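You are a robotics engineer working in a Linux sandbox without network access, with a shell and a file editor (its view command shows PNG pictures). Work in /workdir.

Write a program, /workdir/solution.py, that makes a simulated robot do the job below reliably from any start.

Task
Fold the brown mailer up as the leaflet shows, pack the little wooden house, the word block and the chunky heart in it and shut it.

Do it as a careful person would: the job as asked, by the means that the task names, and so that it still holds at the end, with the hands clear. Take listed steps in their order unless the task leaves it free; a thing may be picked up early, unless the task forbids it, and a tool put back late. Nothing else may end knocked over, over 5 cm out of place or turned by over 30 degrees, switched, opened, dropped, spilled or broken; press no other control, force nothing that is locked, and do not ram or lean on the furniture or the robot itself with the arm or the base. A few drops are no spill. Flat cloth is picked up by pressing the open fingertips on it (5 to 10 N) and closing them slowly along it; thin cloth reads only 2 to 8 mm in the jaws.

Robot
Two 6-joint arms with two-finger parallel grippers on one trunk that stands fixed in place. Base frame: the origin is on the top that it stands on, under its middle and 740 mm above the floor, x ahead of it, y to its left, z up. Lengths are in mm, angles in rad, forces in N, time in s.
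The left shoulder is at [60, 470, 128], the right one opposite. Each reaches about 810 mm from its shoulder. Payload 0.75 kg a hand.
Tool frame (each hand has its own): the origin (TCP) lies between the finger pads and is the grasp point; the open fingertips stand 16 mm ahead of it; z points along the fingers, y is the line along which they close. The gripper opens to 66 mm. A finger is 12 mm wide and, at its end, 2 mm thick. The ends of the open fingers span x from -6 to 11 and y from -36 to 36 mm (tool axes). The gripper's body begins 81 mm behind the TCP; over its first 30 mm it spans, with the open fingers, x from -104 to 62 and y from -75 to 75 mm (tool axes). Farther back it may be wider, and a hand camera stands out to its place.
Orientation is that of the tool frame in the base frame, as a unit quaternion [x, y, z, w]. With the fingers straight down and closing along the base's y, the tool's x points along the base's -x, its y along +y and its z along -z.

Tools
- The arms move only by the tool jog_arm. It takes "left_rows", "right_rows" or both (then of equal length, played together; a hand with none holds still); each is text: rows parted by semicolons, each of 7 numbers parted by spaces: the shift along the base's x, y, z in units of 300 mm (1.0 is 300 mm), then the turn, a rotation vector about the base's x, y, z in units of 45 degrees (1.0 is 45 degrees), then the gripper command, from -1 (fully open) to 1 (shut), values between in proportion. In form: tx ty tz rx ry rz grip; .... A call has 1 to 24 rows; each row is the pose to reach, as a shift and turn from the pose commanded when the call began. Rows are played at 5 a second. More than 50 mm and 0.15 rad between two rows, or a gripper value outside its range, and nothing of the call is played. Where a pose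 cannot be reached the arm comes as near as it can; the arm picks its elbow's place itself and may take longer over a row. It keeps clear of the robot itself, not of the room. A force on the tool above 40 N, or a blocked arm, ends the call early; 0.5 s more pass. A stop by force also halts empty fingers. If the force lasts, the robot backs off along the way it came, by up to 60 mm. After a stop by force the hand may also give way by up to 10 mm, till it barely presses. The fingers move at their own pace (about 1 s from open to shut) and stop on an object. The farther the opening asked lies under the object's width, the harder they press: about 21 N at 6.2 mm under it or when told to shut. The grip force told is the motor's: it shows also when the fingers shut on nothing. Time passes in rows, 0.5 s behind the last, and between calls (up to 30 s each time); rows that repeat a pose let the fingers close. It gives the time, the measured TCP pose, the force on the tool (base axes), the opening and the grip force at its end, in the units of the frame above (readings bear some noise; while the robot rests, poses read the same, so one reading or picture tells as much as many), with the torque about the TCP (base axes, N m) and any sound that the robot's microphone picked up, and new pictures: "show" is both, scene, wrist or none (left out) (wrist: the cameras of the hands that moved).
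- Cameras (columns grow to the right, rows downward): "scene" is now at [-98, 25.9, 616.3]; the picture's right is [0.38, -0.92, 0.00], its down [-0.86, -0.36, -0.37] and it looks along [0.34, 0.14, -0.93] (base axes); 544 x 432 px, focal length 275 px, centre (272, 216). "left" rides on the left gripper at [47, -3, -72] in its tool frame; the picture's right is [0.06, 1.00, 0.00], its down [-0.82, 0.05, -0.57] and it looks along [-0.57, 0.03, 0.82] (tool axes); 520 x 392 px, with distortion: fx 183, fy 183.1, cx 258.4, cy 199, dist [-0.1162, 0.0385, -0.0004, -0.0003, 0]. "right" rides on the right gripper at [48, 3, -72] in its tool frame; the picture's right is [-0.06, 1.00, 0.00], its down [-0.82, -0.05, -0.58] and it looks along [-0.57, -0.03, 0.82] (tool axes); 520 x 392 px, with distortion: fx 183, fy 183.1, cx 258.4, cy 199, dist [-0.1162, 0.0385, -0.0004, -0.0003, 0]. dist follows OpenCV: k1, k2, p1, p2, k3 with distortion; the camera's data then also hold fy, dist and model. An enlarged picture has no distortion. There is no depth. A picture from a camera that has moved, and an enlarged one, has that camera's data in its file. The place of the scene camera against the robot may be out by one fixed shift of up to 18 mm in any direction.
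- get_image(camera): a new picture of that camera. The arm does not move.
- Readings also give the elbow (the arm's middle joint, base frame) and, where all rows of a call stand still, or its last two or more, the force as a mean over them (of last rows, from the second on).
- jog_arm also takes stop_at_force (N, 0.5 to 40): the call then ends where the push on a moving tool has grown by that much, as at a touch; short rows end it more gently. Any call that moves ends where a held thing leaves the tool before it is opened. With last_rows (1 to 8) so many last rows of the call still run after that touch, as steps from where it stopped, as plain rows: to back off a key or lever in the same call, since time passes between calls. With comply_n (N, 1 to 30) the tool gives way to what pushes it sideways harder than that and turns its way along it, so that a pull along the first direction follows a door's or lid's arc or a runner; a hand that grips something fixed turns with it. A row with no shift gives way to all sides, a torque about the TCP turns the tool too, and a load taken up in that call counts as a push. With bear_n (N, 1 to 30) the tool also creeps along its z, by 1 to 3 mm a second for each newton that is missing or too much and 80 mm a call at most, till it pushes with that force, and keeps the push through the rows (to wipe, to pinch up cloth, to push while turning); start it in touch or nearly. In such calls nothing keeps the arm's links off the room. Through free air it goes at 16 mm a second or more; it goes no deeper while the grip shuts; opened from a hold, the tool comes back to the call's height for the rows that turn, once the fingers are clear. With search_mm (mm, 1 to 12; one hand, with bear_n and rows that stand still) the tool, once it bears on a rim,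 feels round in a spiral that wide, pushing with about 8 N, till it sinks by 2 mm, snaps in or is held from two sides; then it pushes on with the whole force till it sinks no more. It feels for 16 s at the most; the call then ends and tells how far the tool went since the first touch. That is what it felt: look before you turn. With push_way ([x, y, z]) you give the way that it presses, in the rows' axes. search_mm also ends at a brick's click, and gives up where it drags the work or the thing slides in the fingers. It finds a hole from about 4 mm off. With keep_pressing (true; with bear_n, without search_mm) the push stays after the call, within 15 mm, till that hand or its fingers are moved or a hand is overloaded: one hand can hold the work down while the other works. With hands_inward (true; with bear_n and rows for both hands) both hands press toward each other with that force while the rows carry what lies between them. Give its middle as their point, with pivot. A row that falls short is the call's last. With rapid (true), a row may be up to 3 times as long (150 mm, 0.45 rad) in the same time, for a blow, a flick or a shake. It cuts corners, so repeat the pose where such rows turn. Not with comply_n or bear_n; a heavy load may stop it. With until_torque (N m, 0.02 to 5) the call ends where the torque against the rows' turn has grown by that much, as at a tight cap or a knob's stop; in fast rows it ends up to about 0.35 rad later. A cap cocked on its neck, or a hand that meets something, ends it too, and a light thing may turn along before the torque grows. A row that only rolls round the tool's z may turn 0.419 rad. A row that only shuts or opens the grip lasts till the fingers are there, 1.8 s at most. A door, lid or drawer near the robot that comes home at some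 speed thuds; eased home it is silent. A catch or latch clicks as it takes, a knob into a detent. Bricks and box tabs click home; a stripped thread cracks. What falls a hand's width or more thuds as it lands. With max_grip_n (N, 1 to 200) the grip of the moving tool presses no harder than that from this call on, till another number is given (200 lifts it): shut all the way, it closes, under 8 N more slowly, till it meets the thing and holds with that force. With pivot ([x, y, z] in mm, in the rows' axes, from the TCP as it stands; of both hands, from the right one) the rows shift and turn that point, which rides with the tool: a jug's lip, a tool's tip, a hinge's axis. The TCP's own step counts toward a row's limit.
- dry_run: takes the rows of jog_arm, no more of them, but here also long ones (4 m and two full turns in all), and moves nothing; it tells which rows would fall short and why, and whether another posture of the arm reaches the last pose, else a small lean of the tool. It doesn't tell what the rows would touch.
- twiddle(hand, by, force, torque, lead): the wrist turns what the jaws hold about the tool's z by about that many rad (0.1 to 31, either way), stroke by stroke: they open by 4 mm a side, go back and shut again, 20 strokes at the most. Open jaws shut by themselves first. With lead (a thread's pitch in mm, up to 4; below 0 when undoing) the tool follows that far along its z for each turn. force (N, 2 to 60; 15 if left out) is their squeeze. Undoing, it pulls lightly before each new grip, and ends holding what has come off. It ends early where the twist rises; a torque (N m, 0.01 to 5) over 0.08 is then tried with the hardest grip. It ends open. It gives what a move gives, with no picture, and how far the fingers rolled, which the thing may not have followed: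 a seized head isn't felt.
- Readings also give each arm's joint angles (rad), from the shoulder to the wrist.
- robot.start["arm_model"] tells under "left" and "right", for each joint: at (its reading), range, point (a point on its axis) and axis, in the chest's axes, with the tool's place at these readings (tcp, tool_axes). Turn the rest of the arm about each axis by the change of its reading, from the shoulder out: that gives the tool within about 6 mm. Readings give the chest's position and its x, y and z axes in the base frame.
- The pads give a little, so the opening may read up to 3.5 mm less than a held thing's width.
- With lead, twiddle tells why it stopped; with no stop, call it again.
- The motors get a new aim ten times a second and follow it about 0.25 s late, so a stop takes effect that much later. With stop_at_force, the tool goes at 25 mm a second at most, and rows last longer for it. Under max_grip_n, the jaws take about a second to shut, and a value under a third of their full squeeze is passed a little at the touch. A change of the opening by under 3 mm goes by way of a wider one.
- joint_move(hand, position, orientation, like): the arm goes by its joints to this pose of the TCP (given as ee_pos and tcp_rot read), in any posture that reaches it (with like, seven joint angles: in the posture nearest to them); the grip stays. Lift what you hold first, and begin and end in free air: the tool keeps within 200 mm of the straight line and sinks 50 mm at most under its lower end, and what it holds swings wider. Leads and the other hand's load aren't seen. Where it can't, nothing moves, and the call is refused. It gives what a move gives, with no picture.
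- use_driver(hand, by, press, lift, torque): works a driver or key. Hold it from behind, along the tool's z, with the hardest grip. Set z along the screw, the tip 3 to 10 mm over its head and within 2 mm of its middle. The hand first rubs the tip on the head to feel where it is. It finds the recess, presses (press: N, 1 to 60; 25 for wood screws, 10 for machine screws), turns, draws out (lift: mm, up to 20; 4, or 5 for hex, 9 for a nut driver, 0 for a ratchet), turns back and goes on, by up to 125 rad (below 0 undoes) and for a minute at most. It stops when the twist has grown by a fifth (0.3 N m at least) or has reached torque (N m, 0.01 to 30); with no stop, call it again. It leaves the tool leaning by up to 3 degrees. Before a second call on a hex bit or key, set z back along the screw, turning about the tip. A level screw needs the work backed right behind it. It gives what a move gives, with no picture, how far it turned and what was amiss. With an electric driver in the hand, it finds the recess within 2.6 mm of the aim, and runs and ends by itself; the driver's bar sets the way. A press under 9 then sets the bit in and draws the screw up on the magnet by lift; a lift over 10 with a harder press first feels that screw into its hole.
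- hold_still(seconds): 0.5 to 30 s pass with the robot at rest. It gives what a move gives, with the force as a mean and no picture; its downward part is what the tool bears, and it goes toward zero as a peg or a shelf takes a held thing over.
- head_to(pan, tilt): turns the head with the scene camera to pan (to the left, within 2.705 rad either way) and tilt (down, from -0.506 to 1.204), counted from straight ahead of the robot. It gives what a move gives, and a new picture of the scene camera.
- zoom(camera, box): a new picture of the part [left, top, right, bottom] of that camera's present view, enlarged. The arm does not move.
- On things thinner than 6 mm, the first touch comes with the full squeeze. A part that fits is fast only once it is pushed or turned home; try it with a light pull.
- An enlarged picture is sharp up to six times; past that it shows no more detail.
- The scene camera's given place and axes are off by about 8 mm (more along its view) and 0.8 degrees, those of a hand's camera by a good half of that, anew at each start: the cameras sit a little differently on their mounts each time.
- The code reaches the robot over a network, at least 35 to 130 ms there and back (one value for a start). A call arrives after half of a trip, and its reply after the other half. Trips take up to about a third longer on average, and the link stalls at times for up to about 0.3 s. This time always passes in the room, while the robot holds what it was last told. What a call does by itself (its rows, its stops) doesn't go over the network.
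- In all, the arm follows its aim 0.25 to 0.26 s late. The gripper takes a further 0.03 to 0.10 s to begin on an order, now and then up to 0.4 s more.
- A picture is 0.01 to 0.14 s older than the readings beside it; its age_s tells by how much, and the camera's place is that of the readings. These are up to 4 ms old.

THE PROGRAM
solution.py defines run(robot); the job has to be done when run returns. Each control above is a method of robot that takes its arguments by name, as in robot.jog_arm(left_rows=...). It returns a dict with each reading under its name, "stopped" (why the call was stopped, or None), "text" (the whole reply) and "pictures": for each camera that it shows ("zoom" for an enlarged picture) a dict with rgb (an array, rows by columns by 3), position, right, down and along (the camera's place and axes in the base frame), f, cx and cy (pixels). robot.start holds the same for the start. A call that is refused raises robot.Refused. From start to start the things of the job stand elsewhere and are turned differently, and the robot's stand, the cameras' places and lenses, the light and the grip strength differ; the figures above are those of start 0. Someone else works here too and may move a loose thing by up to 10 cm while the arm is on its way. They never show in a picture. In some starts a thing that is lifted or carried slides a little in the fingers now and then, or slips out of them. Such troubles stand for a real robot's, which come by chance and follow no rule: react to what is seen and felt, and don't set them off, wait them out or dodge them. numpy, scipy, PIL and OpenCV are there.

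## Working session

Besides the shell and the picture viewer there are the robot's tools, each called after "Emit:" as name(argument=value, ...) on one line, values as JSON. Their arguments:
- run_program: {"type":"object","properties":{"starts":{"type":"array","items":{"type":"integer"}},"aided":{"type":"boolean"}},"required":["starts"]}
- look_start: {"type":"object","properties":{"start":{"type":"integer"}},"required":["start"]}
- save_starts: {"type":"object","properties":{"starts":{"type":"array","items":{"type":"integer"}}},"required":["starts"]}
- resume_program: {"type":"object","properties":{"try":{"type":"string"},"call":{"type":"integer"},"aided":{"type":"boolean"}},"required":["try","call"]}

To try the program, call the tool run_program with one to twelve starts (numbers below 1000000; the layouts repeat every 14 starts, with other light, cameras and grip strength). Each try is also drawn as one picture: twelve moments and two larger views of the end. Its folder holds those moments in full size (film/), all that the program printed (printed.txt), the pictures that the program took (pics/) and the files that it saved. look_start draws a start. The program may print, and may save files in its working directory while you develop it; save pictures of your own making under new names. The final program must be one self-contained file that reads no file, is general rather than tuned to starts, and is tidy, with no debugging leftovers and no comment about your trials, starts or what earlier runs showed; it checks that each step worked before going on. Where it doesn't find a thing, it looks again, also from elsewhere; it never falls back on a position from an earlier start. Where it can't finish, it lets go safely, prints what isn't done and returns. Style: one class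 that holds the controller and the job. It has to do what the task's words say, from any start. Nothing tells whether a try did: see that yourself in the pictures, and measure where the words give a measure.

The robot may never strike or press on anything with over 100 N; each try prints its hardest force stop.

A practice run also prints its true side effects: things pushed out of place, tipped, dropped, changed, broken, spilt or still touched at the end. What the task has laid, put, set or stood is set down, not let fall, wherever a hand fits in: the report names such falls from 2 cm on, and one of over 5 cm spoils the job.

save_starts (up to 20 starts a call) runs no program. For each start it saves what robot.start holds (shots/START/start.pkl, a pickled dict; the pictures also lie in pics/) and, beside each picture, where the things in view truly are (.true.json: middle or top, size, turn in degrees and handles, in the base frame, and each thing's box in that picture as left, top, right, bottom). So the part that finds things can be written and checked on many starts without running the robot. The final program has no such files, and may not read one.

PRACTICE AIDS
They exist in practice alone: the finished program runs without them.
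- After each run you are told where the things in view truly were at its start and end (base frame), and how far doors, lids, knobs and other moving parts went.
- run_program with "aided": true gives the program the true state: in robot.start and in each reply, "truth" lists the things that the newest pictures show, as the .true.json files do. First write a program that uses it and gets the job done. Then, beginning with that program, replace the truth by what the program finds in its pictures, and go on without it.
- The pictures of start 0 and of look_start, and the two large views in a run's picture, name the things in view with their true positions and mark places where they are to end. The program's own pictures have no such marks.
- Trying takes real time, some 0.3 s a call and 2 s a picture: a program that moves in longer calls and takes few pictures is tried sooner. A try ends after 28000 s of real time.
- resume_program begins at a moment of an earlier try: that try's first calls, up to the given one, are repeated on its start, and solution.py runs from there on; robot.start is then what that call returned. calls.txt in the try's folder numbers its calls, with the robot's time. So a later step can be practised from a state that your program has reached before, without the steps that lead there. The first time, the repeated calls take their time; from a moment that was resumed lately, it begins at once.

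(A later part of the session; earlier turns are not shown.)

```bash
cd /workdir; cat src/p2.py src/p2b.py src/p2c.py
```

```text
    # The mailer's shape

    def frames(self, angles=None, place=None):
        """The poses that carry each panel from the flat blank to where it is."""
        angles = {**self.angles, **(angles or {})}
        frames = {None: self.place if place is None else place}
        for name, panel in PANELS.items():
            frames[name] = frames[panel['parent']] @ turn(panel['axis'], math.radians(angles[name]), panel['crease'])
        del frames[None]
        return frames

    def on_panel(self, name, angle, reach, along=0, off=0):
        """A point on a panel's outer face, or off it, when the panel stands at this angle."""
        panel = PANELS[name]
        point = panel['crease'] + panel['out'] * reach + np.abs(panel['axis']) * along - UP * (CARD / 2 + off)
        return apply(self.frames({name: angle})[name], point)

    def at(self, *point):
        return apply(self.place, point)

    def way(self, *direction):
        return self.place[:3, :3] @ direction

    @staticmethod
    def apart(place, other):
        """How far the floor's corners move from one place to another."""
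        corners = np.insert(PANELS['floor']['outline'], 2, 0, 1)
        return np.linalg.norm(apply(place, corners) - apply(other, corners), axis=1).max()

    def locked(self, side):
        return self.angles['outer', side] > 78 and self.angles['top', side] + self.angles['inner', side] > 160

    # Pictures

    def corrected(self, shot, mount=None, offset=None):
        """A picture's camera, freed of the errors of its mount and of the joints."""
        name, picture, q = shot
        mount = self.mount[name] if mount is None else mount
        if name == 'scene':
            head = np.vstack([np.column_stack([q[k] for k in ('right', 'down', 'along', 'position')]), [0, 0, 0, 1]])
            return carried(picture, head @ rigid(mount[:3], mount[3:]) @ np.linalg.inv(head))
        read = self.forward(name, q)[0]
        true = self.forward(name, q + (self.offset[name] if offset is None else offset))[0]
        lens = rigid((47, 0, -88))
        return carried(picture, true @ lens @ rigid(mount[:3], mount[3:]) @ np.linalg.inv(read @ lens))

    def hand_shot(self, hand):
        self.reply = self.robot.hold_still(seconds=0.5)
        return hand, self.robot.get_image(camera=hand)['pictures'][hand], self.joints(hand)

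    def face(self, point):
        pan = math.atan2(point[1], point[0] + 110)
        tilt = min(1.2, math.atan2(620 - point[2], math.hypot(point[0] + 95, point[1])))
        self.reply = self.robot.head_to(pan=pan, tilt=tilt)
        self.view = self.reply['pictures']['scene']
        return 'scene', self.view, self.view

    def scene_shot(self, point, reach):
        """An enlarged picture of what lies within reach of a point."""
        camera = self.corrected(('scene', self.view, self.view))
        size = vec(*self.view['rgb'].shape[1::-1])
        half = size / size[1] * min(size[1] / 2, camera['f'] * reach / ((point - camera['position']) @ camera['along']))
        middle = np.clip(project(camera, point), half, size - half)
        box = np.r_[middle - half, middle + half].round().astype(int).tolist()
        return 'scene', self.robot.zoom(camera='scene', box=box)['pictures']['zoom'], self.view

    @staticmethod
    def from_above(camera, middle, reach, grain, height=0):
        """The picture laid on a level plane: rows run along x, columns along y."""
        steps = np.arange(-reach, reach + 1e-6, grain)
        x, y = np.meshgrid(middle[0] + steps, middle[1] + steps, indexing='ij')
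        points = np.stack([x, y, np.full_like(x, height)], -1)
        uv = project(camera, points).astype(np.float32) - 0.5
        return cv2.remap(camera['rgb'], uv[..., 0], uv[..., 1], cv2.INTER_LINEAR).astype(np.float32), points

    def find_blank(self, camera):
        """Searches the table for the brown shape of the flat blank. Tells how well it matches."""
        grain, reach = 4, 280
        rgb, points = self.from_above(camera, (150, 0), 600, grain)
        lit = rgb.sum(2) > 120
        warmth = np.log((rgb[..., 0] + 5) / (rgb[..., 2] + 5))
        table = np.percentile(warmth[lit & (np.abs(points[..., 0] - 120) < 150)], 40)
        brown = (np.clip((warmth - table - 0.12) / 0.15, 0, 1) * lit).astype(np.float32)
        best = (-1, None)
        for yaw in np.radians(np.arange(0, 360, 3)):
            shape = np.zeros((2 * reach // grain + 1,) * 2, np.uint8)
            for panel in PANELS.values():
                corners = (panel['outline'] @ rigid(rotvec=UP * yaw)[:2, :2].T + reach) / grain
                cv2.fillPoly(shape, [corners[:, ::-1].round().astype(np.int32)], 1)
            inner, outer = (change(shape, np.ones((13, 13), np.uint8)).astype(np.float32) for change in (cv2.erode, cv2.dilate))
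            pattern = (shape - 0.7 * inner) / (shape - 0.7 * inner).sum() - (outer - shape) / (outer - shape).sum()
            _, score, _, (column, row) = cv2.minMaxLoc(cv2.matchTemplate(brown, pattern, cv2.TM_CCORR))
            if score > best[0]:
                best = (score, rigid(points[row + reach // grain, column + reach // grain], UP * yaw))
        self.place = best[1]
        return best[0]

    # Calibration on the flat blank

    def match_blank(self, camera):
        """Finds the flat blank's rim in a picture: points on the blank, their pixels and the rim's normals there."""
        flat, outward = EDGE_POINT[~EDGE_JOINED], EDGE_NORMAL[~EDGE_JOINED]
        points, outward = apply(self.place, flat), outward @ self.place[:3, :3].T
        rgb = camera['rgb'].astype(float)
        warmth, size = rgb[..., 0] - rgb[..., 2], vec(*rgb.shape[1::-1])
        box = np.ones((7, 7), np.uint8)
        dark = cv2.dilate(cv2.morphologyEx((rgb.sum(2) < 170).astype(np.uint8), cv2.MORPH_OPEN, box), box)

        def nudged(x):
            return carried(camera, rigid(x[:3]) @ turn(x[3:], 1 / 200, camera['position']))

        x = np.zeros(6)
        for span in (24, 24, 16, 10, 6, 4, 3, 3):
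            now = nudged(x)
            uv = project(now, points)
            normal = unit((project(now, points + np.cross(UP, outward)) - uv)[:, ::-1] * (1, -1) + 1e-9)
            normal *= np.sign(((project(now, points + outward) - uv) * normal).sum(1))[:, None]
            steps = np.arange(-span, span + 0.1, 0.5)
            lines = np.moveaxis(uv[:, None] + normal[:, None] * steps[:, None] - 0.5, -1, 0)[::-1]
            values = map_coordinates(gaussian_filter(warmth, max(0.5, span / 14)), lines, order=1, mode='nearest')
            fall = (values[:, :-2] - values[:, 2:]) * (1 - map_coordinates(dark, lines[..., 1:-1], order=0, mode='nearest'))
            where, height = peak(fall, steps[1:-1], span)
            seen = ((unit(points - now['position']) @ now['along'] > 0.45) & (height > (2.5 if span > 8 else 5))
                    & (np.abs(uv - size / 2) < size / 2 - 5).all(1))
            if seen.sum() < 40:
                return None
            pixels, normal = (uv + normal * where[:, None])[seen], normal[seen]
            fit = least_squares(lambda x: np.r_[((project(nudged(x), points[seen]) - pixels) * normal).sum(1), x * 0.02],
                                x, loss='cauchy', f_scale=max(0.4, span / 7))
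            x = fit.x
        good = np.abs(fit.fun[:-6]) < 0.8
        return (flat[seen][good], pixels[good], normal[good]) if good.sum() > 60 and good.mean() > 0.6 else None

    def adjust(self, matches):
        """Fits the blank's place, the cameras' mounts and the joints' offsets to the matched rims. Tells the error left."""
        spread = np.r_[50, 50, 0.2, np.tile(np.repeat([6, 0.012], 3), 3), np.full(12, 0.025)]
        place = self.place

        def unpack(x):
            x = x * spread
            return (shifted(place, (x[0], x[1], 0), UP * x[2]), dict(zip(self.mount, x[3:21].reshape(3, 6))),
                    dict(zip(HANDS, x[21:].reshape(2, 6))))

        def errors(x):
            blank, mount, offset = unpack(x)
            return np.concatenate([
                ((project(self.corrected(shot, mount[shot[0]], offset.get(shot[0])), apply(blank, flat)) - pixels) * normal).sum(1)
                * min(1, 500 / shot[1]['f']) for shot, (flat, pixels, normal) in matches] + [x * 2])

        fit = least_squares(errors, np.zeros(len(spread)), loss='soft_l1')
        self.place, self.mount, self.offset = unpack(fit.x)
        return np.sqrt(np.mean(fit.fun ** 2))

    def calibration_poses(self, hand):
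        side = HANDS[hand]
        middle = vec(np.clip(self.place[0, 3], 190, 250), np.clip(self.place[1, 3], -60, 60), 0)
        for point, along, housing in (((20, 110, 110), (0, -0.1), (0, -1)), ((60, 30, 80), (-0.6, 0), (-1, -0.3)),
                                      ((90, 70, 70), (0, 0), (-1, 0)), ((0, -20, 90), (-0.3, 0.3), (1, -0.2)),
                                      ((-10, 130, 70), (0.4, -0.5), (1, -0.5)), ((0, 170, 70), (-0.3, -0.4), (-0.2, -1)),
                                      ((40, -40, 80), (0, -0.5), (-1, 0)), ((10, 40, 150), (0.1, 0.2), (0.3, -1))):
            flip = vec(1, side, 1)
            along = vec(*along, -1) * flip
            yield tool(middle + point * flip, along, np.cross(vec(*housing, 0) * flip, along))

    def sight_blank(self):
        for point in ((150, 0, 0), (150, 300, 0), (150, -300, 0), (450, 0, 0)):
            if self.find_blank(self.corrected(self.face(point))) > 0.3:
                return self.place
        raise Failed('the flat mailer was not found')

    def calibrate(self):
        """Looks at the flat blank from many sides. It must lie still for that, or all is done again."""
        for hand in sorted(HANDS, key=lambda h: abs(self.pose(h)[1, 3])):
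            self.park(hand)
        for _ in range(4):
            before = self.sight_blank()
            shots = [self.scene_shot(self.at(0, 50, 0), 250)]
            for hand in HANDS:
                for pose in self.calibration_poses(hand):
                    strain, q = self.posture(hand, [pose])
                    if strain < 1:
                        self.swing_to(hand, q)
                        shots.append(self.hand_shot(hand))
                self.park(hand)
            if self.apart(before, self.sight_blank()) > 15:
                continue
            matches = [(shot, match) for shot in shots if (match := self.match_blank(self.corrected(shot)))]
            counts = collections.Counter(shot[0] for shot, _ in matches)
            if counts['scene'] and min(counts[hand] for hand in HANDS) > 2 and self.adjust(matches) < 1:
                return
        raise Failed('the cameras could not be calibrated')

    # Following the mailer as it is folded

    @staticmethod
    def edge_maps(camera):
        """Per pixel: is it not a hand's, how much it looks like cut card, and the slopes of light and of hue."""
        rgb = np.log(camera['rgb'] + np.float32(8))
        light, warmth, box = rgb.mean(2), rgb[..., 0] - rgb[..., 2], np.ones((7, 7), np.uint8)
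        hand = ((light < np.percentile(light, 70) - 0.65) & (warmth < np.percentile(warmth, 90) - 0.35)).astype(np.uint8)
        clear = 1 - cv2.dilate(cv2.morphologyEx(hand, cv2.MORPH_OPEN, box), box)
        clear[[0, -1]] = clear[:, [0, -1]] = 0
        flutes = gaussian_filter(np.clip((cv2.morphologyEx(light, cv2.MORPH_CLOSE, box) - light - 0.2) / 0.6, 0, 1), 1.2)
        slopes = [gaussian_filter(c, 1, order=order) for c in (light, 1.5 * warmth) for order in ((0, 1), (1, 0))]
        return np.dstack([clear, flutes, *slopes]).astype(np.float32)

    def edges_seen(self, camera, angles, place, without=()):
        """The edges in view: their panels, points on the blank, pixels, normals there, weights, and which show flutes."""
        frames = np.array(list(self.frames(angles, place).values()))
        back = np.linalg.inv(frames)
        eye = back[:, :3, :3] @ camera['position'] + back[:, :3, 3]
        sight = unit(eye[EDGE_PANEL] - EDGE_POINT)
        cut = ~EDGE_JOINED & ((sight * EDGE_NORMAL).sum(1) > 0.3)
        flat = EDGE_POINT - np.outer(np.where(cut, 1, 1 - np.sign(sight[:, 2])), UP * CARD / 2)
        points, ahead = (np.einsum('nij,nj->ni', frames[EDGE_PANEL, :3, :3], p) + frames[EDGE_PANEL, :3, 3]
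                         for p in (flat, flat + np.cross(UP, EDGE_NORMAL)))
        bend = np.array([abs({**self.angles, **angles}[name]) for name in PANELS])
        seen = ~EDGE_JOINED | (bend[EDGE_PANEL] > 30) & EDGE_CREASE
        for i, (name, panel) in enumerate(PANELS.items()):
            if name in without:
                seen &= EDGE_PANEL != i
                continue
            local = apply(back[i], points)
            share = (CARD / 2 - local[:, 2]) / (eye[i, 2] - local[:, 2])
            behind = np.flatnonzero((share > 0.004) & (share < 1) & (EDGE_PANEL != i))
            crossing = local[behind, :2] + share[behind, None] * (eye[i, :2] - local[behind, :2])
            seen[behind] &= outside(panel['figure'], crossing) > 1.2
        uv = project(camera, points[seen])
        tangent = project(camera, ahead[seen]) - uv
        weight = np.linalg.norm(tangent, axis=1) * np.where(EDGE_JOINED[seen], 0.4, 1)
        return EDGE_PANEL[seen], flat[seen], uv, unit(tangent[:, ::-1] * (1, -1) + 1e-9), weight, cut[seen]

    @staticmethod
    def edge_strength(maps, uv, normal, cut, steps):
        """How clear the edges are at steps across them (1: clear), and whether the picture shows these places."""
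        lines = (uv[:, None] + normal[:, None] * steps[:, None] - 0.5).astype(np.float32)
        values = [cv2.remap(part, lines[..., 0], lines[..., 1], cv2.INTER_LINEAR) for part in (maps[..., :2], maps[..., 2:])]
        across = (values[1].reshape(*lines.shape[:2], 2, 2) * normal[:, None, None]).sum(-1)
        step = np.linalg.norm(across, axis=-1) / 0.06
        return np.where(cut[:, None], values[0][..., 1] / 0.22, step), values[0][..., 0].min(1) > 0.9

    def evidence(self, camera, maps, angles, without=()):
        """The length of the edges that the picture bears out, less a share for those that it does not."""
        _, _, uv, normal, weight, cut = self.edges_seen(camera, angles, self.place, without)
        strength, shown = self.edge_strength(maps, uv, normal, cut, vec(-1.3, 0, 1.3))
        cells = np.c_[np.round(uv / 3), np.round(np.abs(normal[:, 0]) * 1.5)] @ (4096, 4, 1)
        _, cell, crowd = np.unique(cells, return_inverse=True, return_counts=True)
        return (shown * weight * (np.minimum(strength.max(1), 1) / crowd[cell] ** 0.5 - 0.35)).sum()

    def refine(self, camera, maps, spans):
        """Fits the mailer's place and angles to the edges nearby. Tells the share of them that was found."""
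        names = list(PANELS)[1:]
        for span in spans:
            panel, flat, uv, normal, weight, cut = self.edges_seen(camera, {}, self.place)
            steps = np.arange(-span - 0.5, span + 0.6, 0.5)
            strength, shown = self.edge_strength(maps, uv, normal, cut, steps)
            where, height = peak(strength, steps, span)
            found = shown & (height > 0.4) & (np.abs(where) < span)
            pixels, trust = uv + normal * where[:, None], np.sqrt(weight * np.clip(height, 0, 1)) * found

            def state(x):
                return {name: self.angles[name] + a for name, a in zip(names, x[3:])}, self.place @ rigid((*x[:2], 0), UP * x[2] / 100)

            def errors(x):
                frames = np.array(list(self.frames(*state(x)).values()))[panel]
                points = np.einsum('nij,nj->ni', frames[:, :3, :3], flat) + frames[:, :3, 3]
                return np.r_[((project(camera, points) - pixels) * normal).sum(1) * trust, x[:3] * 0.1, x[3:] * 0.6]

            fit = least_squares(errors, np.zeros(3 + len(names)), loss='cauchy', f_scale=span / 4, max_nfev=6)
            angles, self.place = state(fit.x)
            self.angles.update(angles)
            self.lay_flat()
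        return (weight * (found & (np.abs(where) < 1.2))).sum() / max((weight * shown).sum(), 200)

    def lay_flat(self):
        """No panel goes through the table."""
        for name, panel in list(PANELS.items())[1:]:
            while apply(self.frames()[name], np.insert(panel['outline'], 2, 0, 1))[:, 2].min() < -0.5 and self.angles[name] < 0:
                self.angles[name] = min(0, self.angles[name] + 1)

    def scan_crease(self, camera, maps, name, low, high):
        now = self.angles[name]
        choices = np.arange(low, high + 0.1, 1 if name in (BACK_WALL, 'lid') else 2.5)
        scores = [self.evidence(camera, maps, {name: a}) - abs(a - now) * 0.03 for a in choices]
        self.angles[name] = float(choices[np.argmax(scores)])

    def scan_flap(self, camera, maps, side):
        """Finds first the outer wall of a side flap and then how far the rest is rolled."""
        names, outers = list(flap(side, 0, 0)), np.arange(0, 91, 1.5)
        scores = np.array([self.evidence(camera, maps, flap(side, a, 0), names[1:]) for a in outers])
        peaks = sorted(np.flatnonzero(scores == maximum_filter(scores, 5)), key=lambda i: -scores[i])[:2]
        shapes = [flap(side, a, roll) for a in {*outers[peaks], 90} for roll in range(0, 181, 4)]
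        self.angles.update(max(shapes, key=lambda shape: self.evidence(camera, maps, shape)))

    def scan_place(self, camera, maps, reach, swing):
        """Searches the table nearby for the mailer in the shape that it is thought to have."""
        grain = max(2, reach / 25)
        size = 2 * int(grain * 0.7) + 1
        slopes = maps[..., 2:].reshape(*maps.shape[:2], 2, 2)
        ways = [vec(math.cos(a), math.sin(a)) for a in np.arange(8) * np.pi / 8]
        layers = [np.linalg.norm(slopes @ way, axis=-1) / 0.08 for way in ways] + [maps[..., 1] / 0.22]
        layers = np.array([(np.minimum(cv2.dilate(layer, np.ones((size, size))), 1) - 0.3) * (maps[..., 0] > 0.9) for layer in layers])
        panel, flat, _, _, weight, cut = (part[::2] for part in self.edges_seen(camera, {}, self.place))
        shifts = np.array([(x, y, 0) for x in np.arange(-reach, reach + 1, grain) for y in np.arange(-reach, reach + 1, grain)])
        best = []
        for yaw in np.arange(-swing, swing + 1e-6, grain / 170):
            place = self.place @ rigid(rotvec=UP * yaw)
            frames = np.array(list(self.frames({}, place).values()))[panel]
            points = np.einsum('nij,nj->ni', frames[:, :3, :3], flat) + frames[:, :3, 3]
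            tangent = np.diff(project(camera, points), axis=0, append=0)
            layer = np.where(cut, 8, np.round(np.arctan2(-tangent[:, 0], tangent[:, 1]) * 8 / np.pi).astype(int) % 8)
            uv = np.clip(project(camera, points + shifts[:, None]), 0, vec(*maps.shape[1::-1]) - 1).astype(int)
            scores = layers[layer, uv[..., 1], uv[..., 0]] @ weight
            best.append((scores.max(), shifted(place, shifts[scores.argmax()])))
        self.place = max(best, key=lambda choice: choice[0])[1]

    def track(self, camera, ranges, reach, swing):
        maps = self.edge_maps(camera)
        self.scan_place(camera, maps, reach, swing)
        for side in SIDES:
            if ('outer', side) in ranges:
                self.scan_flap(camera, maps, side)
        for _ in range(2):
            for name in list(PANELS)[1:]:
                if name in ranges and name not in {**flap(1, 0, 0), **flap(-1, 0, 0)}:
                    self.scan_crease(camera, maps, name, *ranges[name])
            share = self.refine(camera, maps, (4, 2.5, 2))
        return share, self.evidence(camera, maps, {})

    def look(self, changed=(), before=None):
        """Follows the mailer in a new picture, and searches for it if it is not where it was.

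        The creases named may have any angle. A step may also have left the mailer as it was before.
        """
        guesses = [(self.place, self.angles), before or (self.place, self.angles)]
        fixed = {name for side in SIDES if self.locked(side) for name in flap(side, 0, 0)}
        camera = self.corrected(self.scene_shot(self.at(0, 25, 50), 195))
        best = (0, -np.inf, *guesses[0])
        for (place, angles), play, reach, swing in ((guesses[0], 8, 12, 0.07), (guesses[1], 25, 35, 0.3),
                                                    (guesses[0], 25, 140, 0.8), (guesses[1], 25, 140, 0.8)):
            self.place, self.angles = place, dict(angles)
            ranges = {name: (max(-5, angle - play), angle + play) for name, angle in angles.items()
                      if angle > 10 and name not in fixed and (play > 10 or name in (BACK_WALL, 'lid'))}
            ranges.update({name: (-8, 112) for name in changed})
            if reach > 50:
                camera = self.corrected(self.scene_shot(self.at(0, 25, 50), 310))
                self.scan_place(camera, self.edge_maps(camera), reach, swing)
                camera, reach, swing = self.corrected(self.scene_shot(self.at(0, 25, 50), 195)), 12, 0.07
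            best = max(best, (*self.track(camera, ranges, reach, swing), self.place, self.angles), key=lambda choice: choice[1])
            if best[0] > (0.8 if play < 10 else 0.7):
                break
        share, _, self.place, self.angles = best
        if share < 0.5:
            raise Failed('the mailer could not be made out')
        return share

    # The table and the things on it

    def survey(self, camera):
        """Finds the tray and the floor beyond the table. The leaflet stands behind the flat blank."""
        grain = 4
        rgb, points = self.from_above(camera, (150, 0), 560, grain)
        flat = apply(np.linalg.inv(self.place), points)
        beside = np.min([outside(panel['figure'], flat) for panel in PANELS.values()], 0)
        lit = (rgb.sum(2) > 120) & (beside > 8)
        colour = np.log(cv2.GaussianBlur(rgb, (3, 3), 0) + 5)
        colour -= np.median(colour[lit & (beside < 40)], 0)
        figures = []
        for mix, least, area in (((-0.6, 1, -0.4), 0.07, 12000), ((1, 0, -1), 0.2, 40000)):
            mask = cv2.morphologyEx((lit & (colour @ mix > least)).astype(np.uint8), cv2.MORPH_OPEN, np.ones((3, 3)))
            _, labels, stats, _ = cv2.connectedComponentsWithStats(mask)
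            large = np.flatnonzero(stats[1:, cv2.CC_STAT_AREA] * grain ** 2 > area) + 1
            figures.append(points[np.isin(labels, large)][:, :2])
        green, floor = figures
        if not len(green):
            raise Failed('the tray was not found')
        self.tray_middle = vec(*green.mean(0), TRAY_FLOOR + THING_HEIGHT)
        self.tray = convex(cv2.boxPoints(cv2.minAreaRect(np.float32(green))))
        self.void = convex(floor if len(floor) else [(2000, 0), (2100, 0), (2100, 100)])
        self.leaflet = np.linalg.inv(self.place @ rigid((0, 270, 0)))

    def leaflet_gap(self, points):
        """How far points are from the leaflet, which leans back."""
        x, y, z = apply(self.leaflet, points).T
        return np.max([0.5 * z - 0.86 * y, np.abs(x) - 250, z - 280], 0)

    def ground(self, point):
        """The height of what a thing rests on at this point."""
        if outside(PANELS['floor']['figure'], apply(np.linalg.inv(self.place), point)) < 0:
            return CARD
        return TRAY_FLOOR if outside(self.tray, point) < 0 else 0

    def match_thing(self, camera, name, middle, reach, grain, yaws):
        """How well a thing's shape fits a picture at best, and the pose of its top there."""
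        thing, half = THINGS[name], round(44 / grain)
        rgb, points = self.from_above(camera, middle, reach + half * grain, grain, middle[2])
        image = np.maximum(np.log(rgb + 20) @ thing['colour'], 0).astype(np.float32)
        image = cv2.morphologyEx(image, cv2.MORPH_CLOSE, np.ones((2 * round(2 / grain) + 1,) * 2))
        image -= image.mean()
        ring = cv2.getStructuringElement(cv2.MORPH_ELLIPSE, (2 * round(6 / grain) + 1,) * 2)
        best = (-1, None)
        for yaw in yaws:
            shape = np.zeros((2 * half + 1,) * 2, np.uint8)
            for i, outline in enumerate([thing['outline'], *thing['marks']]):
                corners = (outline @ rigid(rotvec=UP * yaw)[:2, :2].T / grain + half)[:, ::-1]
                cv2.fillPoly(shape, [(corners * 16).round().astype(np.int32)], 0 if i else 255, cv2.LINE_AA, 4)
            near = cv2.dilate((shape > 0).astype(np.float32), ring)
            near /= near.sum()
            pattern = shape - (shape * near).sum()
            pattern = (pattern * near / np.sqrt((pattern ** 2 * near).sum())).astype(np.float32)
            fit, mean, square = (cv2.matchTemplate(*pair, cv2.TM_CCORR) for pair in ((image, pattern), (image, near), (image ** 2, near)))
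            _, score, _, (column, row) = cv2.minMaxLoc(fit / np.sqrt(square - mean ** 2 + 0.05 ** 2))
            if score > best[0]:
                best = (score, rigid(points[row + half, column + half], UP * yaw))
        return best

    def locate(self, camera, name, middle, reach, held=False):
        """The pose of a thing's top within reach of a point, or None if the picture does not show it."""
        _, pose = self.match_thing(camera, name, middle, reach, 2, np.radians(np.arange(0, 360, 10)))
        if not held:
            pose[2, 3] = self.ground(pose[:3, 3]) + THING_HEIGHT
        score, pose = self.match_thing(camera, name, pose[:3, 3], 6, 0.6, heading(pose) + np.radians(np.arange(-10, 11, 2)))
        return pose if score > 0.55 else None
```

```bash
cd /workdir; cat src/p3.py
```

```text
    # Moves that the folds are made of

    def side_of(self, hand):
        """The side of the mailer that faces this hand's arm."""
        return HANDS[hand] if self.place[1, 0] > 0 else -HANDS[hand]

    def hands_from_tray(self):
        """The hand on the tray's side, and the other one."""
        return sorted(HANDS, key=lambda hand: -HANDS[hand] * self.tray_middle[1])

    @staticmethod
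    def other(hand):
        return next(h for h in HANDS if h != hand)

    def gaps(self, hand, poses, points, angles=None, beside=None):
        """For each pose, the least gap between points of the hand and all that it might strike.

        The other hand is where it was sent, or on the path given as beside.
        """
        body = np.concatenate([apply(pose, points) for pose in poses])
        other = np.concatenate([apply(pose, HAND_BODY) for pose in beside or [self.goal(self.other(hand))]])
        gaps = [body[:, 2], self.leaflet_gap(body), np.maximum(outside(self.tray, body), body[:, 2] - TRAY_TOP),
                cdist(body, other).min(1) - HAND_GRAIN]
        for name, frame in self.frames(angles).items():
            local = apply(np.linalg.inv(frame), body)
            beside = outside(PANELS[name]['figure'], local)
            gaps.append(np.hypot(np.maximum(beside, 0), local[:, 2] - CARD / 2))
        return np.min(gaps, 0).reshape(len(poses), -1).min(1) - HAND_GRAIN

    def clearance(self, hand, poses, angles=None, beside=None):
        """The least gap along a path. A list of angles tells the mailer's shape at each pose."""
        if isinstance(angles, list):
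            return min(self.clearance(hand, [pose], shape, beside) for pose, shape in zip(poses, angles))
        return self.gaps(hand, poses, HAND_BODY, angles, beside).min()

    def easiest(self, hand, *paths, angles=None, beside=None, either_finger=True):
        """The first of the paths that is easy and clear enough, with either finger in the lead."""
        options = [[pose @ turn(UP, half) for pose in path] for path in paths for half in (0, np.pi)[:1 + either_finger]]
        costs = []
        for option in options:
            costs.append(max(self.posture(hand, option)[0], 1 - self.clearance(hand, option, angles, beside) / 25))
            if len(costs) % 2 == 0 and min(costs) < 0.6:
                break
        best = int(np.argmin(costs))
        if costs[best] > 1.8:
            raise Failed(f'the {hand} hand cannot reach its work')
        return options[best]

    def route(self, hand, near):
        """Between joint angles at the work and the parking place: those at which to turn from straight to swinging."""
        side, start = self.side_of(hand), self.forward(hand, near)[0]
        fingers = [(0, way * self.opening[hand] / 2, z) for way in SIDES for z in (-10, -30, -50)]
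        shifts = [UP * max(10, 130 - start[2, 3]), UP * 20 - start[:3, 2] * 110, *(self.way(side * x, y, z) for x, y, z in (
            (40, -40, 100), (110, 0, 90), (130, -50, 60), (130, 60, 70), (190, 0, 60), (60, -70, 130), (0, 0, 190)))]
        choices = []
        for shift in shifts:
            straight = [shifted(start, shift * t) for t in np.linspace(0, 1, 9)]
            q = near
            for pose in straight:
                q = self.inverse(hand, pose, q)
            poses = straight + [self.forward(hand, joints)[0] for joints in np.linspace(q, self.relay(hand, q), 16)]
            leeway = [max(0, 30 - 0.5 * np.linalg.norm(pose[:3, 3] - start[:3, 3])) for pose in poses]
            gap = (self.gaps(hand, poses, np.vstack([HAND_BODY, fingers])) + leeway).min()
            choices.append((max(self.strain(hand, straight, near) ** 2, 1 - gap / 40), q))
            if choices[-1][0] < 0.5:
                break
        return min(choices, key=lambda choice: choice[0])[1]

    def arrive(self, hand, path, opening):
        """Brings a hand from free air to the start of a path."""
        self.opening[hand] = opening
        self.busy.append(hand)
        self.swing_to(hand, self.route(hand, self.posture(hand, path)[1]))
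        self.move(hand, path[0])
        self.settle(hand)

    def leave(self, hand):
        """Takes a hand from its work and parks it."""
        q = self.route(hand, self.wanted[hand] + self.offset[hand])
        self.move(hand, self.forward(hand, q)[0], free=False)
        self.park(hand)

    def press(self, hand, force, gap, sideways=0):
        """Lowers a hand across a small gap and has it bear on what is beneath."""
        self.move(hand, shifted(self.goal(hand), -UP * (gap + 2)), step=3, free=False, push=-UP * 2)
        self.bear({hand: sideways - UP * force})

    def bear(self, pushes):
        """Makes hands that are in touch push with these forces."""
        aims = {}
        for hand, push in pushes.items():
            q = self.joints(hand)
            self.slack[hand] = np.clip(self.forward(hand, q)[1][:3].T @ push / JOINT_STIFFNESS / 0.004, -1, 1)
            aims[hand] = [np.r_[aim, self.opening[hand]] for aim in np.linspace(self.aim[hand], self.allow_for(hand, q, 0, push), 4)[1:]]
        self.play(aims)

    def dwell(self, seconds=8):
        """Gives a crease the time to take its set."""
        self.reply = self.robot.hold_still(seconds=seconds)

    def lean(self, side, yaw, pitch):
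        """A way for the fingers to point: from one side of the mailer, or round from its back by yaw, and down."""
        yaw, pitch = np.radians([yaw, pitch])
        return self.way(-side * math.cos(yaw) * math.cos(pitch), -math.sin(yaw) * math.cos(pitch), -math.sin(pitch))

    def hold_down(self, hand, x, y, yaw=0, pitches=(58, 66, 75), force=13, **clear_of):
        ways = [self.lean(self.side_of(hand), yaw, pitch) for pitch in pitches]
        paths = [[tool(self.at(x, y, CARD + 8), way, closing)] for way in ways for closing in (UP, np.cross(UP, way))]
        self.arrive(hand, self.easiest(hand, *paths, **clear_of), 0)
        self.press(hand, force, 8)

    @staticmethod
    def lower_finger(points, pointing, opening):
        """The poses that lead the lower finger's end through these points."""
        upward = unit(UP - pointing * pointing[2])
        return [tool(point + upward * opening / 2, pointing, upward) for point in points]

    def overbend(self, hand, name, angle):
        """Pushes on until the finger has truly got to where it was sent, and keeps the wall there."""
        inward, target = self.frames({name: angle})[name][:3, 2], self.goal(hand)
        for _ in range(6):
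            short = between(self.pose(hand), target)[:3] @ inward
            if short < 1:
                break
            self.move(hand, shifted(self.goal(hand), inward * min(short, 7)), step=2, free=False)
        self.dwell()

    def overbend_angle(self, name, usual):
        """How far a wall is to be pushed: farther, if the usual angle has left it short of upright."""
        return usual + (np.clip((88 - self.angles[name]) / 0.65, 0, 8) if self.angles[name] > 70 else 0)

    def front_ways(self, hand):
        """Ways for the fingers to point at the front wall from outside."""
        return [self.lean(self.side_of(hand), yaw, pitch) for yaw in (-90, -65, -45) for pitch in (50, 58, 66)]

    def scoop_front(self, hand, push=11, opening=36):
        """Creases the flat front wall: a fingertip on the table bears on its cut edge and lifts it by friction."""
        helper, inward = self.other(hand), self.way(0, 1, 0)
        along = max(self.side_of(hand) * vec(22, 45, -22, -45), key=lambda x: min(3, outside(self.void, self.at(x, -117, 0))))
        arc = [(0, 64, -7), (0, 64, 2), *((a, 57.2, 0) for a in range(0, 41, 8))]
        points = [self.on_panel(FRONT_WALL, angle, reach, along, off) for angle, reach, off in arc]
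        self.hold_down(helper, along / 2, 17, yaw=5)
        path = self.easiest(hand, *(self.lower_finger(points, way, opening) for way in self.front_ways(hand)))
        crease = self.on_panel(FRONT_WALL, 0, 0, along) + path[0][:3, 3] - points[0]
        self.arrive(hand, path, opening)
        self.move(hand, path[1], step=3, free=False, push=-UP * 3)
        self.move(hand, shifted(path[2], UP * (self.pose(hand)[2, 3] - path[2][2, 3])), step=3, free=False, push=inward * 2 - UP * 4)
        self.bear({hand: inward * push - UP * 2, helper: -inward * push / 2 - UP * 13})
        path = [shifted(pose, self.goal(hand)[:3, 3] - path[2][:3, 3]) for pose in path]
        self.move(hand, path[3:], step=3, free=False, push=lambda pose: push * unit(crease - pose[:3, 3]))
        self.dwell(2)
        self.move(hand, shifted(self.goal(hand), UP * 10 - inward * 30), step=8, free=False)
        self.leave(hand)
        self.leave(helper)
        self.angles[FRONT_WALL] = 15

    def bend_front(self, hand, opening=36):
        """Gets a finger under the creased front wall, pushes it right over and lets it come back."""
        side, helper, now = self.side_of(hand), self.other(hand), self.angles[FRONT_WALL]
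        angle = self.overbend_angle(FRONT_WALL, 148)
        places = [(now, 66, 7), (now, 50, 5), *((a, 46, 0) for a in np.linspace(max(now, 40), angle, 8)),
                  *((a, 44, 0) for a in (130, 110, 90, 78)), (78, 50, 20)]
        points = [np.maximum(self.on_panel(FRONT_WALL, a, reach, side * 25, off), (-np.inf, -np.inf, 2.5)) for a, reach, off in places]
        path = self.easiest(hand, *(self.lower_finger(points, way, opening) for way in self.front_ways(hand)))
        self.hold_down(helper, side * 12, 22, yaw=5, beside=path)
        self.arrive(hand, path, opening)
        self.move(hand, path[1:10], step=7, free=False)
        self.overbend(hand, FRONT_WALL, angle)
        self.move(hand, path[10:], step=12, free=False)
        self.leave(hand)
        self.leave(helper)
        self.angles[FRONT_WALL] = 88

    def pinch_poses(self, side, x, lean, angle=93):
        """The hand above the front wall, with the wall between its fingers, and with the wall set to an angle."""
        lean, now = math.radians(lean), self.angles[FRONT_WALL]
        pointing = vec(-side * math.sin(lean), math.cos(lean), 0)
        return [self.frames({FRONT_WALL: a})[FRONT_WALL] @ tool(vec(x, -52.5 - reach, CARD / 2), pointing, UP)
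                for a, reach in ((now, 70), (now, 28), (angle, 28))]

    def take_hold(self, hand, path):
        self.arrive(hand, path, 40)
        self.move(hand, path[1], step=12)
        self.grip(hand, 0)

    def carrying(self, pose, places):
        """The poses of a hand that holds the mailer as it goes through these places."""
        return [place @ np.linalg.inv(self.place) @ pose for place in places]

    def let_go(self, hand):
        self.grip(hand, 36)
        pose = self.goal(hand)
        self.move(hand, shifted(pose, -pose[:3, 2] * 45), free=False)
        self.leave(hand)

    def good_place(self, yaw=None):
        """Where the mailer in its present shape is best worked on, or best turned through a given yaw."""
        rim = np.einsum('nij,nj->ni', np.array(list(self.frames(place=np.eye(4)).values()))[EDGE_PANEL, :3], np.insert(EDGE_POINT, 3, 1, 1))
        support = [(0, 70, 0), *np.insert(PANELS['floor']['outline'], 2, 0, 1)]
        bases = [model['point'][0, :2] for model in self.model.values()]
        ideal = vec(215, -20 * np.sign(self.tray_middle[1]), -90)

        def place(x):
            return rigid((x[0], x[1], 0), UP * (math.radians(x[2]) if yaw is None else yaw))

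        def costs(x):
            points = apply(place(x), rim)
            room = vec(outside(self.void, apply(place(x), support)).min() - 5,
                       outside(self.tray, points[rim[:, 2] < 30]).min() - (33 if yaw is None else 18),
                       self.leaflet_gap(points).min() - 10, cdist(points[:, :2], bases).min() - 115,
                       np.linalg.norm(apply(place(x), (0, -52, 0))) - 140)
            return np.r_[(x - ideal) / (20, 30, 10), np.minimum(room, 0) / 3]

        return place(least_squares(costs, ideal).x)

    def move_mailer(self, hand):
        """Draws the mailer by its front wall to a good place. In a wide turn the lid swings away from the tray."""
        places, now, way = [self.good_place()], heading(self.place), np.sign(self.tray_middle[1])
        change = way * ((way * (heading(places[0]) - now) + 1) % (2 * np.pi) - 1)
        courses = [places]
        if abs(change) > 1:
            places = [self.good_place(now + change * t) for t in np.arange(12) / 12] + places
            courses = [places, places[:8]] if abs(change) > 2.4 else [places]
        grasps = [self.pinch_poses(self.side_of(hand), 0, lean) for lean in (0, 20)]
        path = self.easiest(hand, *(grasp + self.carrying(grasp[2], course) for course in courses for grasp in grasps))
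        self.take_hold(hand, path)
        try:
            self.move(hand, [shifted(pose, UP * 2) for pose in path[2:]] + path[-1:], step=10)
        finally:
            place = self.goal(hand) @ np.linalg.inv(path[2]) @ self.place
            self.place = rigid((*place[:2, 3], 0), UP * heading(place))
        self.let_go(hand)

    def tilted(self, side, angle, fulcrum):
        """The mailer's place with one side raised."""
        return self.place @ turn(vec(0, -side, 0), math.radians(angle), vec(-side * fulcrum, 0, 0))

    def raise_back(self, hand):
        """One hand tilts the mailer, the other gets a finger under the back wall and swings it up."""
        name, side, helper = ('wall', BACK), self.side_of(hand), self.other(hand)
        pointing, x = self.lean(side, 0, 28), side * 68

        def poses(*places):
            result = []
            for angle, along, off in places:
                inward = self.frames({name: angle})[name][:3, 2]
                inward = unit(inward - pointing * (pointing @ inward))
                result.append(tool(self.on_panel(name, angle, 48, along, off) + inward * JAW / 2, pointing, inward))
            return result

        path = self.easiest(hand, poses((0, side * 165, -14), (0, x, -10), *((a, x, 0) for a in np.linspace(15, 118, 8))))
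        grasps = [self.pinch_poses(-side, side * 20, lean) for lean in (25, 10)]
        grasp = self.easiest(helper, *(g + self.carrying(g[2], [self.tilted(side, 13, 130)]) for g in grasps))
        self.take_hold(helper, grasp)
        self.move(helper, grasp[2:], step=6)
        self.arrive(hand, path, JAW)
        self.move(hand, path[1], step=10)
        self.move(helper, grasp[2], step=6)
        self.let_go(helper)
        self.hold_down(helper, -side * 10, -5, yaw=-20, pitches=(50, 58), angles={name: 100})
        self.move(hand, path[2:], step=8, free=False)
        self.dwell()
        self.move(hand, path[:4:-1] + [shifted(path[5], self.way(side * 100, 0, 30))], step=10, free=False)
        self.leave(hand)
        self.leave(helper)
        self.angles[name] = 48

    def bend_back(self, hand):
        """Pushes the back wall right over, while the other hand holds a side flap, clear of the lid."""
        side, helper, now = self.side_of(hand), self.other(hand), self.angles[BACK_WALL]
        angle = self.overbend_angle(BACK_WALL, 146)
        paths = []
        for yaw in (50, 42, 30):
            arc = [tool(self.on_panel(BACK_WALL, a, 45, -side * 40), self.lean(side, yaw, np.interp(a, (70, 130), (27, 55))), UP)
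                   for a in np.linspace(max(now, 55), angle, 9)]
            paths.append([shifted(arc[0], self.way(*shift)) for shift in ((side * 170, 90, 5), (0, 90, 5))] + arc)
        path = self.easiest(hand, *paths, angles={BACK_WALL: 135})
        self.hold_down(helper, -side * 134, -22, pitches=(46, 52), force=16, angles={BACK_WALL: 120})
        self.arrive(hand, path, 0)
        self.move(hand, path[1])
        self.move(hand, path[2:], step=7, free=False)
        self.overbend(hand, BACK_WALL, angle)
        self.move(hand, path[:2:-1], step=12, free=False)
        self.move(hand, path[1::-1], free=False)
        self.leave(hand)
        self.leave(helper)
        self.angles[BACK_WALL] = 88

    def ear_point(self, name, angle, reach, height, off):
        """A point by an ear's outer face, with its wall all but upright."""
        wall = PANELS[name]['parent']
        point = PANELS[name]['crease'] + vec(name[1] * reach, wall[1] * (52.5 + height), -CARD / 2 - off)
        return apply(self.frames({wall: 88, name: angle})[name], point)

    def hold_back(self, hand, angle, force=4):
        """Pinches the lid from the side, across its wing, and sets the back wall upright with it."""
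        name, side = ('wall', BACK), self.side_of(hand)
        frame = self.frames()['lid']
        upright = self.frames({name: angle})['lid'] @ np.linalg.inv(frame)
        grasps = []
        for reach, x, pitch in ((20, 68, 15), (30, 72, 28)):
            pointing = frame[:3, :3] @ vec(-side * math.cos(math.radians(pitch)), -math.sin(math.radians(pitch)), 0)
            pose = tool(self.on_panel('lid', self.angles['lid'], reach, side * x, -CARD / 2), pointing, frame[:3, 2])
            grasps.append([shifted(pose, -pointing * 70), pose, upright @ pose])
        grasp = self.easiest(hand, *grasps)
        self.arrive(hand, grasp, 50)
        self.move(hand, grasp[1])
        self.move(hand, shifted(grasp[1], frame[:3, 2] * 2), step=3, openings=[0])
        self.grip(hand, 0)
        self.move(hand, grasp[2], step=4, free=False, push=-UP * force)
        self.angles[name] = angle

    def release_back(self, hand):
        self.grip(hand, 60)
        pose = self.goal(hand)
        self.move(hand, shifted(pose, -pose[:3, 2] * 75), free=False)
        self.leave(hand)

    def fold_back_ear(self, hand, angle=143):
        """Sweeps an ear inward with the shut fingertips, low down, so that its wall stays as it is."""
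        side, helper = self.side_of(hand), self.other(hand)
        name = ('ear', side, BACK)
        now = self.angles[name]
        self.hold_back(helper, 89)
        arc = [(now, 22), *((a, 3) for a in np.linspace(now, angle, 10))]
        courses = [[self.lean(side, np.interp(a, (20, 70, 125), (15, -15, -80)), np.interp(a, (20, 70, 140), (55, 60, pitch)))
                    for a, _ in arc] for pitch in (60, 57, 54)]
        points = [self.ear_point(name, a, 40, 18, off) for a, off in arc]
        path = self.easiest(hand, *([tool(p, way, np.cross(UP, way) if level else UP) for p, way in zip(points, ways)]
                                    for ways in courses for level in (0, 1)), angles={name: 90})
        path = [shifted(path[0], self.way(side * 50, 0, 0))] + path
        self.arrive(hand, path, 0)
        self.move(hand, path[1])
        self.move(hand, path[2:], step=6, free=False)
        self.dwell()
        self.move(hand, path[:6:-1] + [shifted(path[7], self.way(side * 35, -10, 10))], step=10, free=False)
        self.leave(hand)
        self.release_back(helper)
        self.angles[name] = 85

    def hold_front(self, hand, x, angle, beside=None):
        """Pinches the front wall, sets it upright and presses it on the table."""
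        grasp = self.easiest(hand, *(self.pinch_poses(self.side_of(hand), x, lean, angle) for lean in (30, 20, 40, 10)), beside=beside)
        self.take_hold(hand, grasp)
        self.move(hand, grasp[2], free=False)
        self.press(hand, 8, 0)
        self.angles[FRONT_WALL] = angle

    def fold_front_ear(self, hand, angle=143):
        """Sweeps an ear inward with the shut fingertips while the other hand holds its wall."""
        side, helper = self.side_of(hand), self.other(hand)
        name = ('ear', side, FRONT)
        now = self.angles[name]
        self.hold_front(helper, -side * 30, 88)
        arc = [(now, 20), *((a, 5) for a in np.linspace(now, angle, 10))]
        points = [self.ear_point(name, a, 38, 30, off) for a, off in arc]
        ways = [self.lean(side, 0, pitch) for pitch in (85, 75)]
        path = self.easiest(hand, *([tool(p, way, self.way(*closing)) for p in points] for way in ways for closing in ((1, 0, 0), (0, 1, 0))),
                            angles={name: 90})
        self.arrive(hand, path, 0)
        self.move(hand, path[1:], step=6, free=False)
        self.dwell()
        self.move(hand, path[:5:-1] + [shifted(path[6], self.way(side * 30, 0, 10))], step=10, free=False)
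        self.leave(hand)
        self.let_go(helper)
        self.angles[name] = 85

    def flap_point(self, side, outer, roll, reach, along, off=0):
        """A point on the face of the inner wall that began underneath, with the side flap rolled up so far."""
        name = ('inner', side)
        frame = self.frames({('outer', side): outer, ('top', side): roll / 2, name: roll / 2})[name]
        return apply(frame, PANELS[name]['crease'] + vec(side * reach, along, -CARD / 2 - off))

    def raise_side(self, hand):
        """One hand tilts the mailer, the other gets a finger under a side flap and curls it up."""
        side, helper = self.side_of(hand), self.other(hand)
        stages = ((22, 12), (35, 22), (50, 35), (65, 47), (80, 62), (90, 76), (90, 90))
        paths = []
        for yaw in (0, 20, 35, 50):
            under = self.at(side * 190, 10, 16)
            points = [under + self.way(side * 40, 0, 0), under, *(self.flap_point(side, *stage, 34, -10) for stage in stages)]
            ways = [self.lean(side, yaw * share, pitch) for share, pitch in zip(np.linspace(1, 0, 9), np.linspace(38, 55, 9))]
            paths.append([self.lower_finger([point], way, 45)[0] for point, way in zip(points, ways)])
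        path = self.easiest(hand, *paths)
        tilted = self.tilted(side, 7.5, 92 if self.angles['outer', -side] > 45 else 130)
        grasps = [self.pinch_poses(-side, -side * 30, lean, 91) for lean in (30, 20, 10)]
        grasp = self.easiest(helper, *(g + self.carrying(g[2], [tilted]) for g in grasps))
        self.take_hold(helper, grasp)
        self.move(helper, grasp[2:], step=6)
        self.arrive(hand, path, 45)
        self.move(hand, path[1], step=10)
        self.move(helper, grasp[2], step=6)
        self.press(helper, 10, 0)
        self.move(hand, path[2:], step=8, free=False)
        self.dwell()
        self.move(hand, path[:3:-1] + [shifted(path[4], self.way(side * 25, 0, 0))], step=10, free=False)
        self.angles.update(flap(side, 54, 50))
        self.leave(hand)
        self.let_go(helper)

    def lock_side(self, hand):
        """One finger rolls the inner wall over and down, the other holds the outer wall up, and they pinch the two."""
        side, helper = self.side_of(hand), self.other(hand)
        outer, roll = self.angles['outer', side], self.angles['top', side] + self.angles['inner', side]
        pairs = []
        for angle, bend, off in ((outer, roll, 15), (outer, roll, 0), ((outer + 90) / 2, (roll + 70) / 2, 0)):
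            upper = self.flap_point(side, angle, bend, 38, 0, off)
            pairs.append((upper + self.way(side * 39, 0, -36), upper))
        for bend, reach in ((70, 38), (90, 38), (110, 40), (125, 43), (140, 46), (156, 47), (180, 43)):
            upper = self.flap_point(side, 90, bend, reach, 0)
            pairs.append((self.at(side * 93, 0, min(42, upper[2])), upper))
        openings = [np.linalg.norm(upper - lower) for lower, upper in pairs]
        poses = [tool((lower + upper) / 2, np.cross(upper - lower, self.way(0, side, 0)), upper - lower) for lower, upper in pairs]
        paths = [[shifted(pose, self.way(0, along, 0), pose[:3, 1] * lean * np.sign(pose[:3, 0] @ self.way(0, 1, 0)))
                  for pose, lean in zip(poses, np.radians(np.interp(range(10), (3, 7), leans)))]
                 for along, leans in ((-10, (38, 10)), (-10, (50, 10)), (-10, (25, 10)), (4, (50, 35)), (4, (0, 35)))]
        path = self.easiest(hand, *paths, angles={**flap(side, 90, 180), BACK_WALL: 90})
        by_back = self.angles[BACK_WALL] < min(86, self.angles[FRONT_WALL])
        if by_back:
            self.hold_back(helper, 91)
        else:
            self.hold_front(helper, -side * 45, 90, beside=path)
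        self.arrive(hand, path, openings[0])
        self.move(hand, path[1:4], step=4, free=False, openings=openings[1:4])
        self.work(hand, path[4:9], openings[4:9])
        for rise in (0, 3, 5):
            self.work(hand, [shifted(path[9], UP * rise)], [17])
            self.squeeze(hand, 5)
            if self.width(hand) < 10.5:
                break
        self.bear({hand: np.zeros(3)})
        self.squeeze(hand, 9.5)
        self.squeeze(hand, 14)
        self.grip(hand, 26)
        self.angles.update(flap(side, 90, 180))
        (self.release_back if by_back else self.let_go)(helper)
        self.move(hand, shifted(self.goal(hand), UP * 60), free=False)
        self.leave(hand)

    def squeeze(self, hand, opening, start=None):
        """Moves the fingers slowly."""
        with contextlib.suppress(Failed):
            self.play({hand: [np.r_[self.aim[hand], width] for width in np.linspace(start or self.opening[hand], opening, 20)]})

    def seat_side(self, hand, force=20):
        """Presses the top of a side wall with the back of a finger, to drive its tabs home."""
        side = self.side_of(hand)
        paths = [[tool(self.at(side * 77, -8, 68), self.lean(side, yaw, pitch), UP)] for yaw, pitch in ((-30, 48), (0, 48), (20, 48), (-45, 48))]
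        path = self.easiest(hand, *paths)
        self.arrive(hand, path, 0)
        self.press(hand, 8, 9)
        self.dwell(1)
        self.bear({hand: -UP * force})
        self.dwell(4)
        self.release_side(hand)

    def work(self, hand, path, openings):
        """Moves in which the card may give way between the fingers, which ends a call early."""
        for pose, opening in zip(path, openings):
            for _ in range(3):
                try:
                    self.move(hand, pose, step=4, free=False, openings=[opening])
                    break
                except Failed as stop:
                    if 'left the tool' not in str(stop):
                        raise
```

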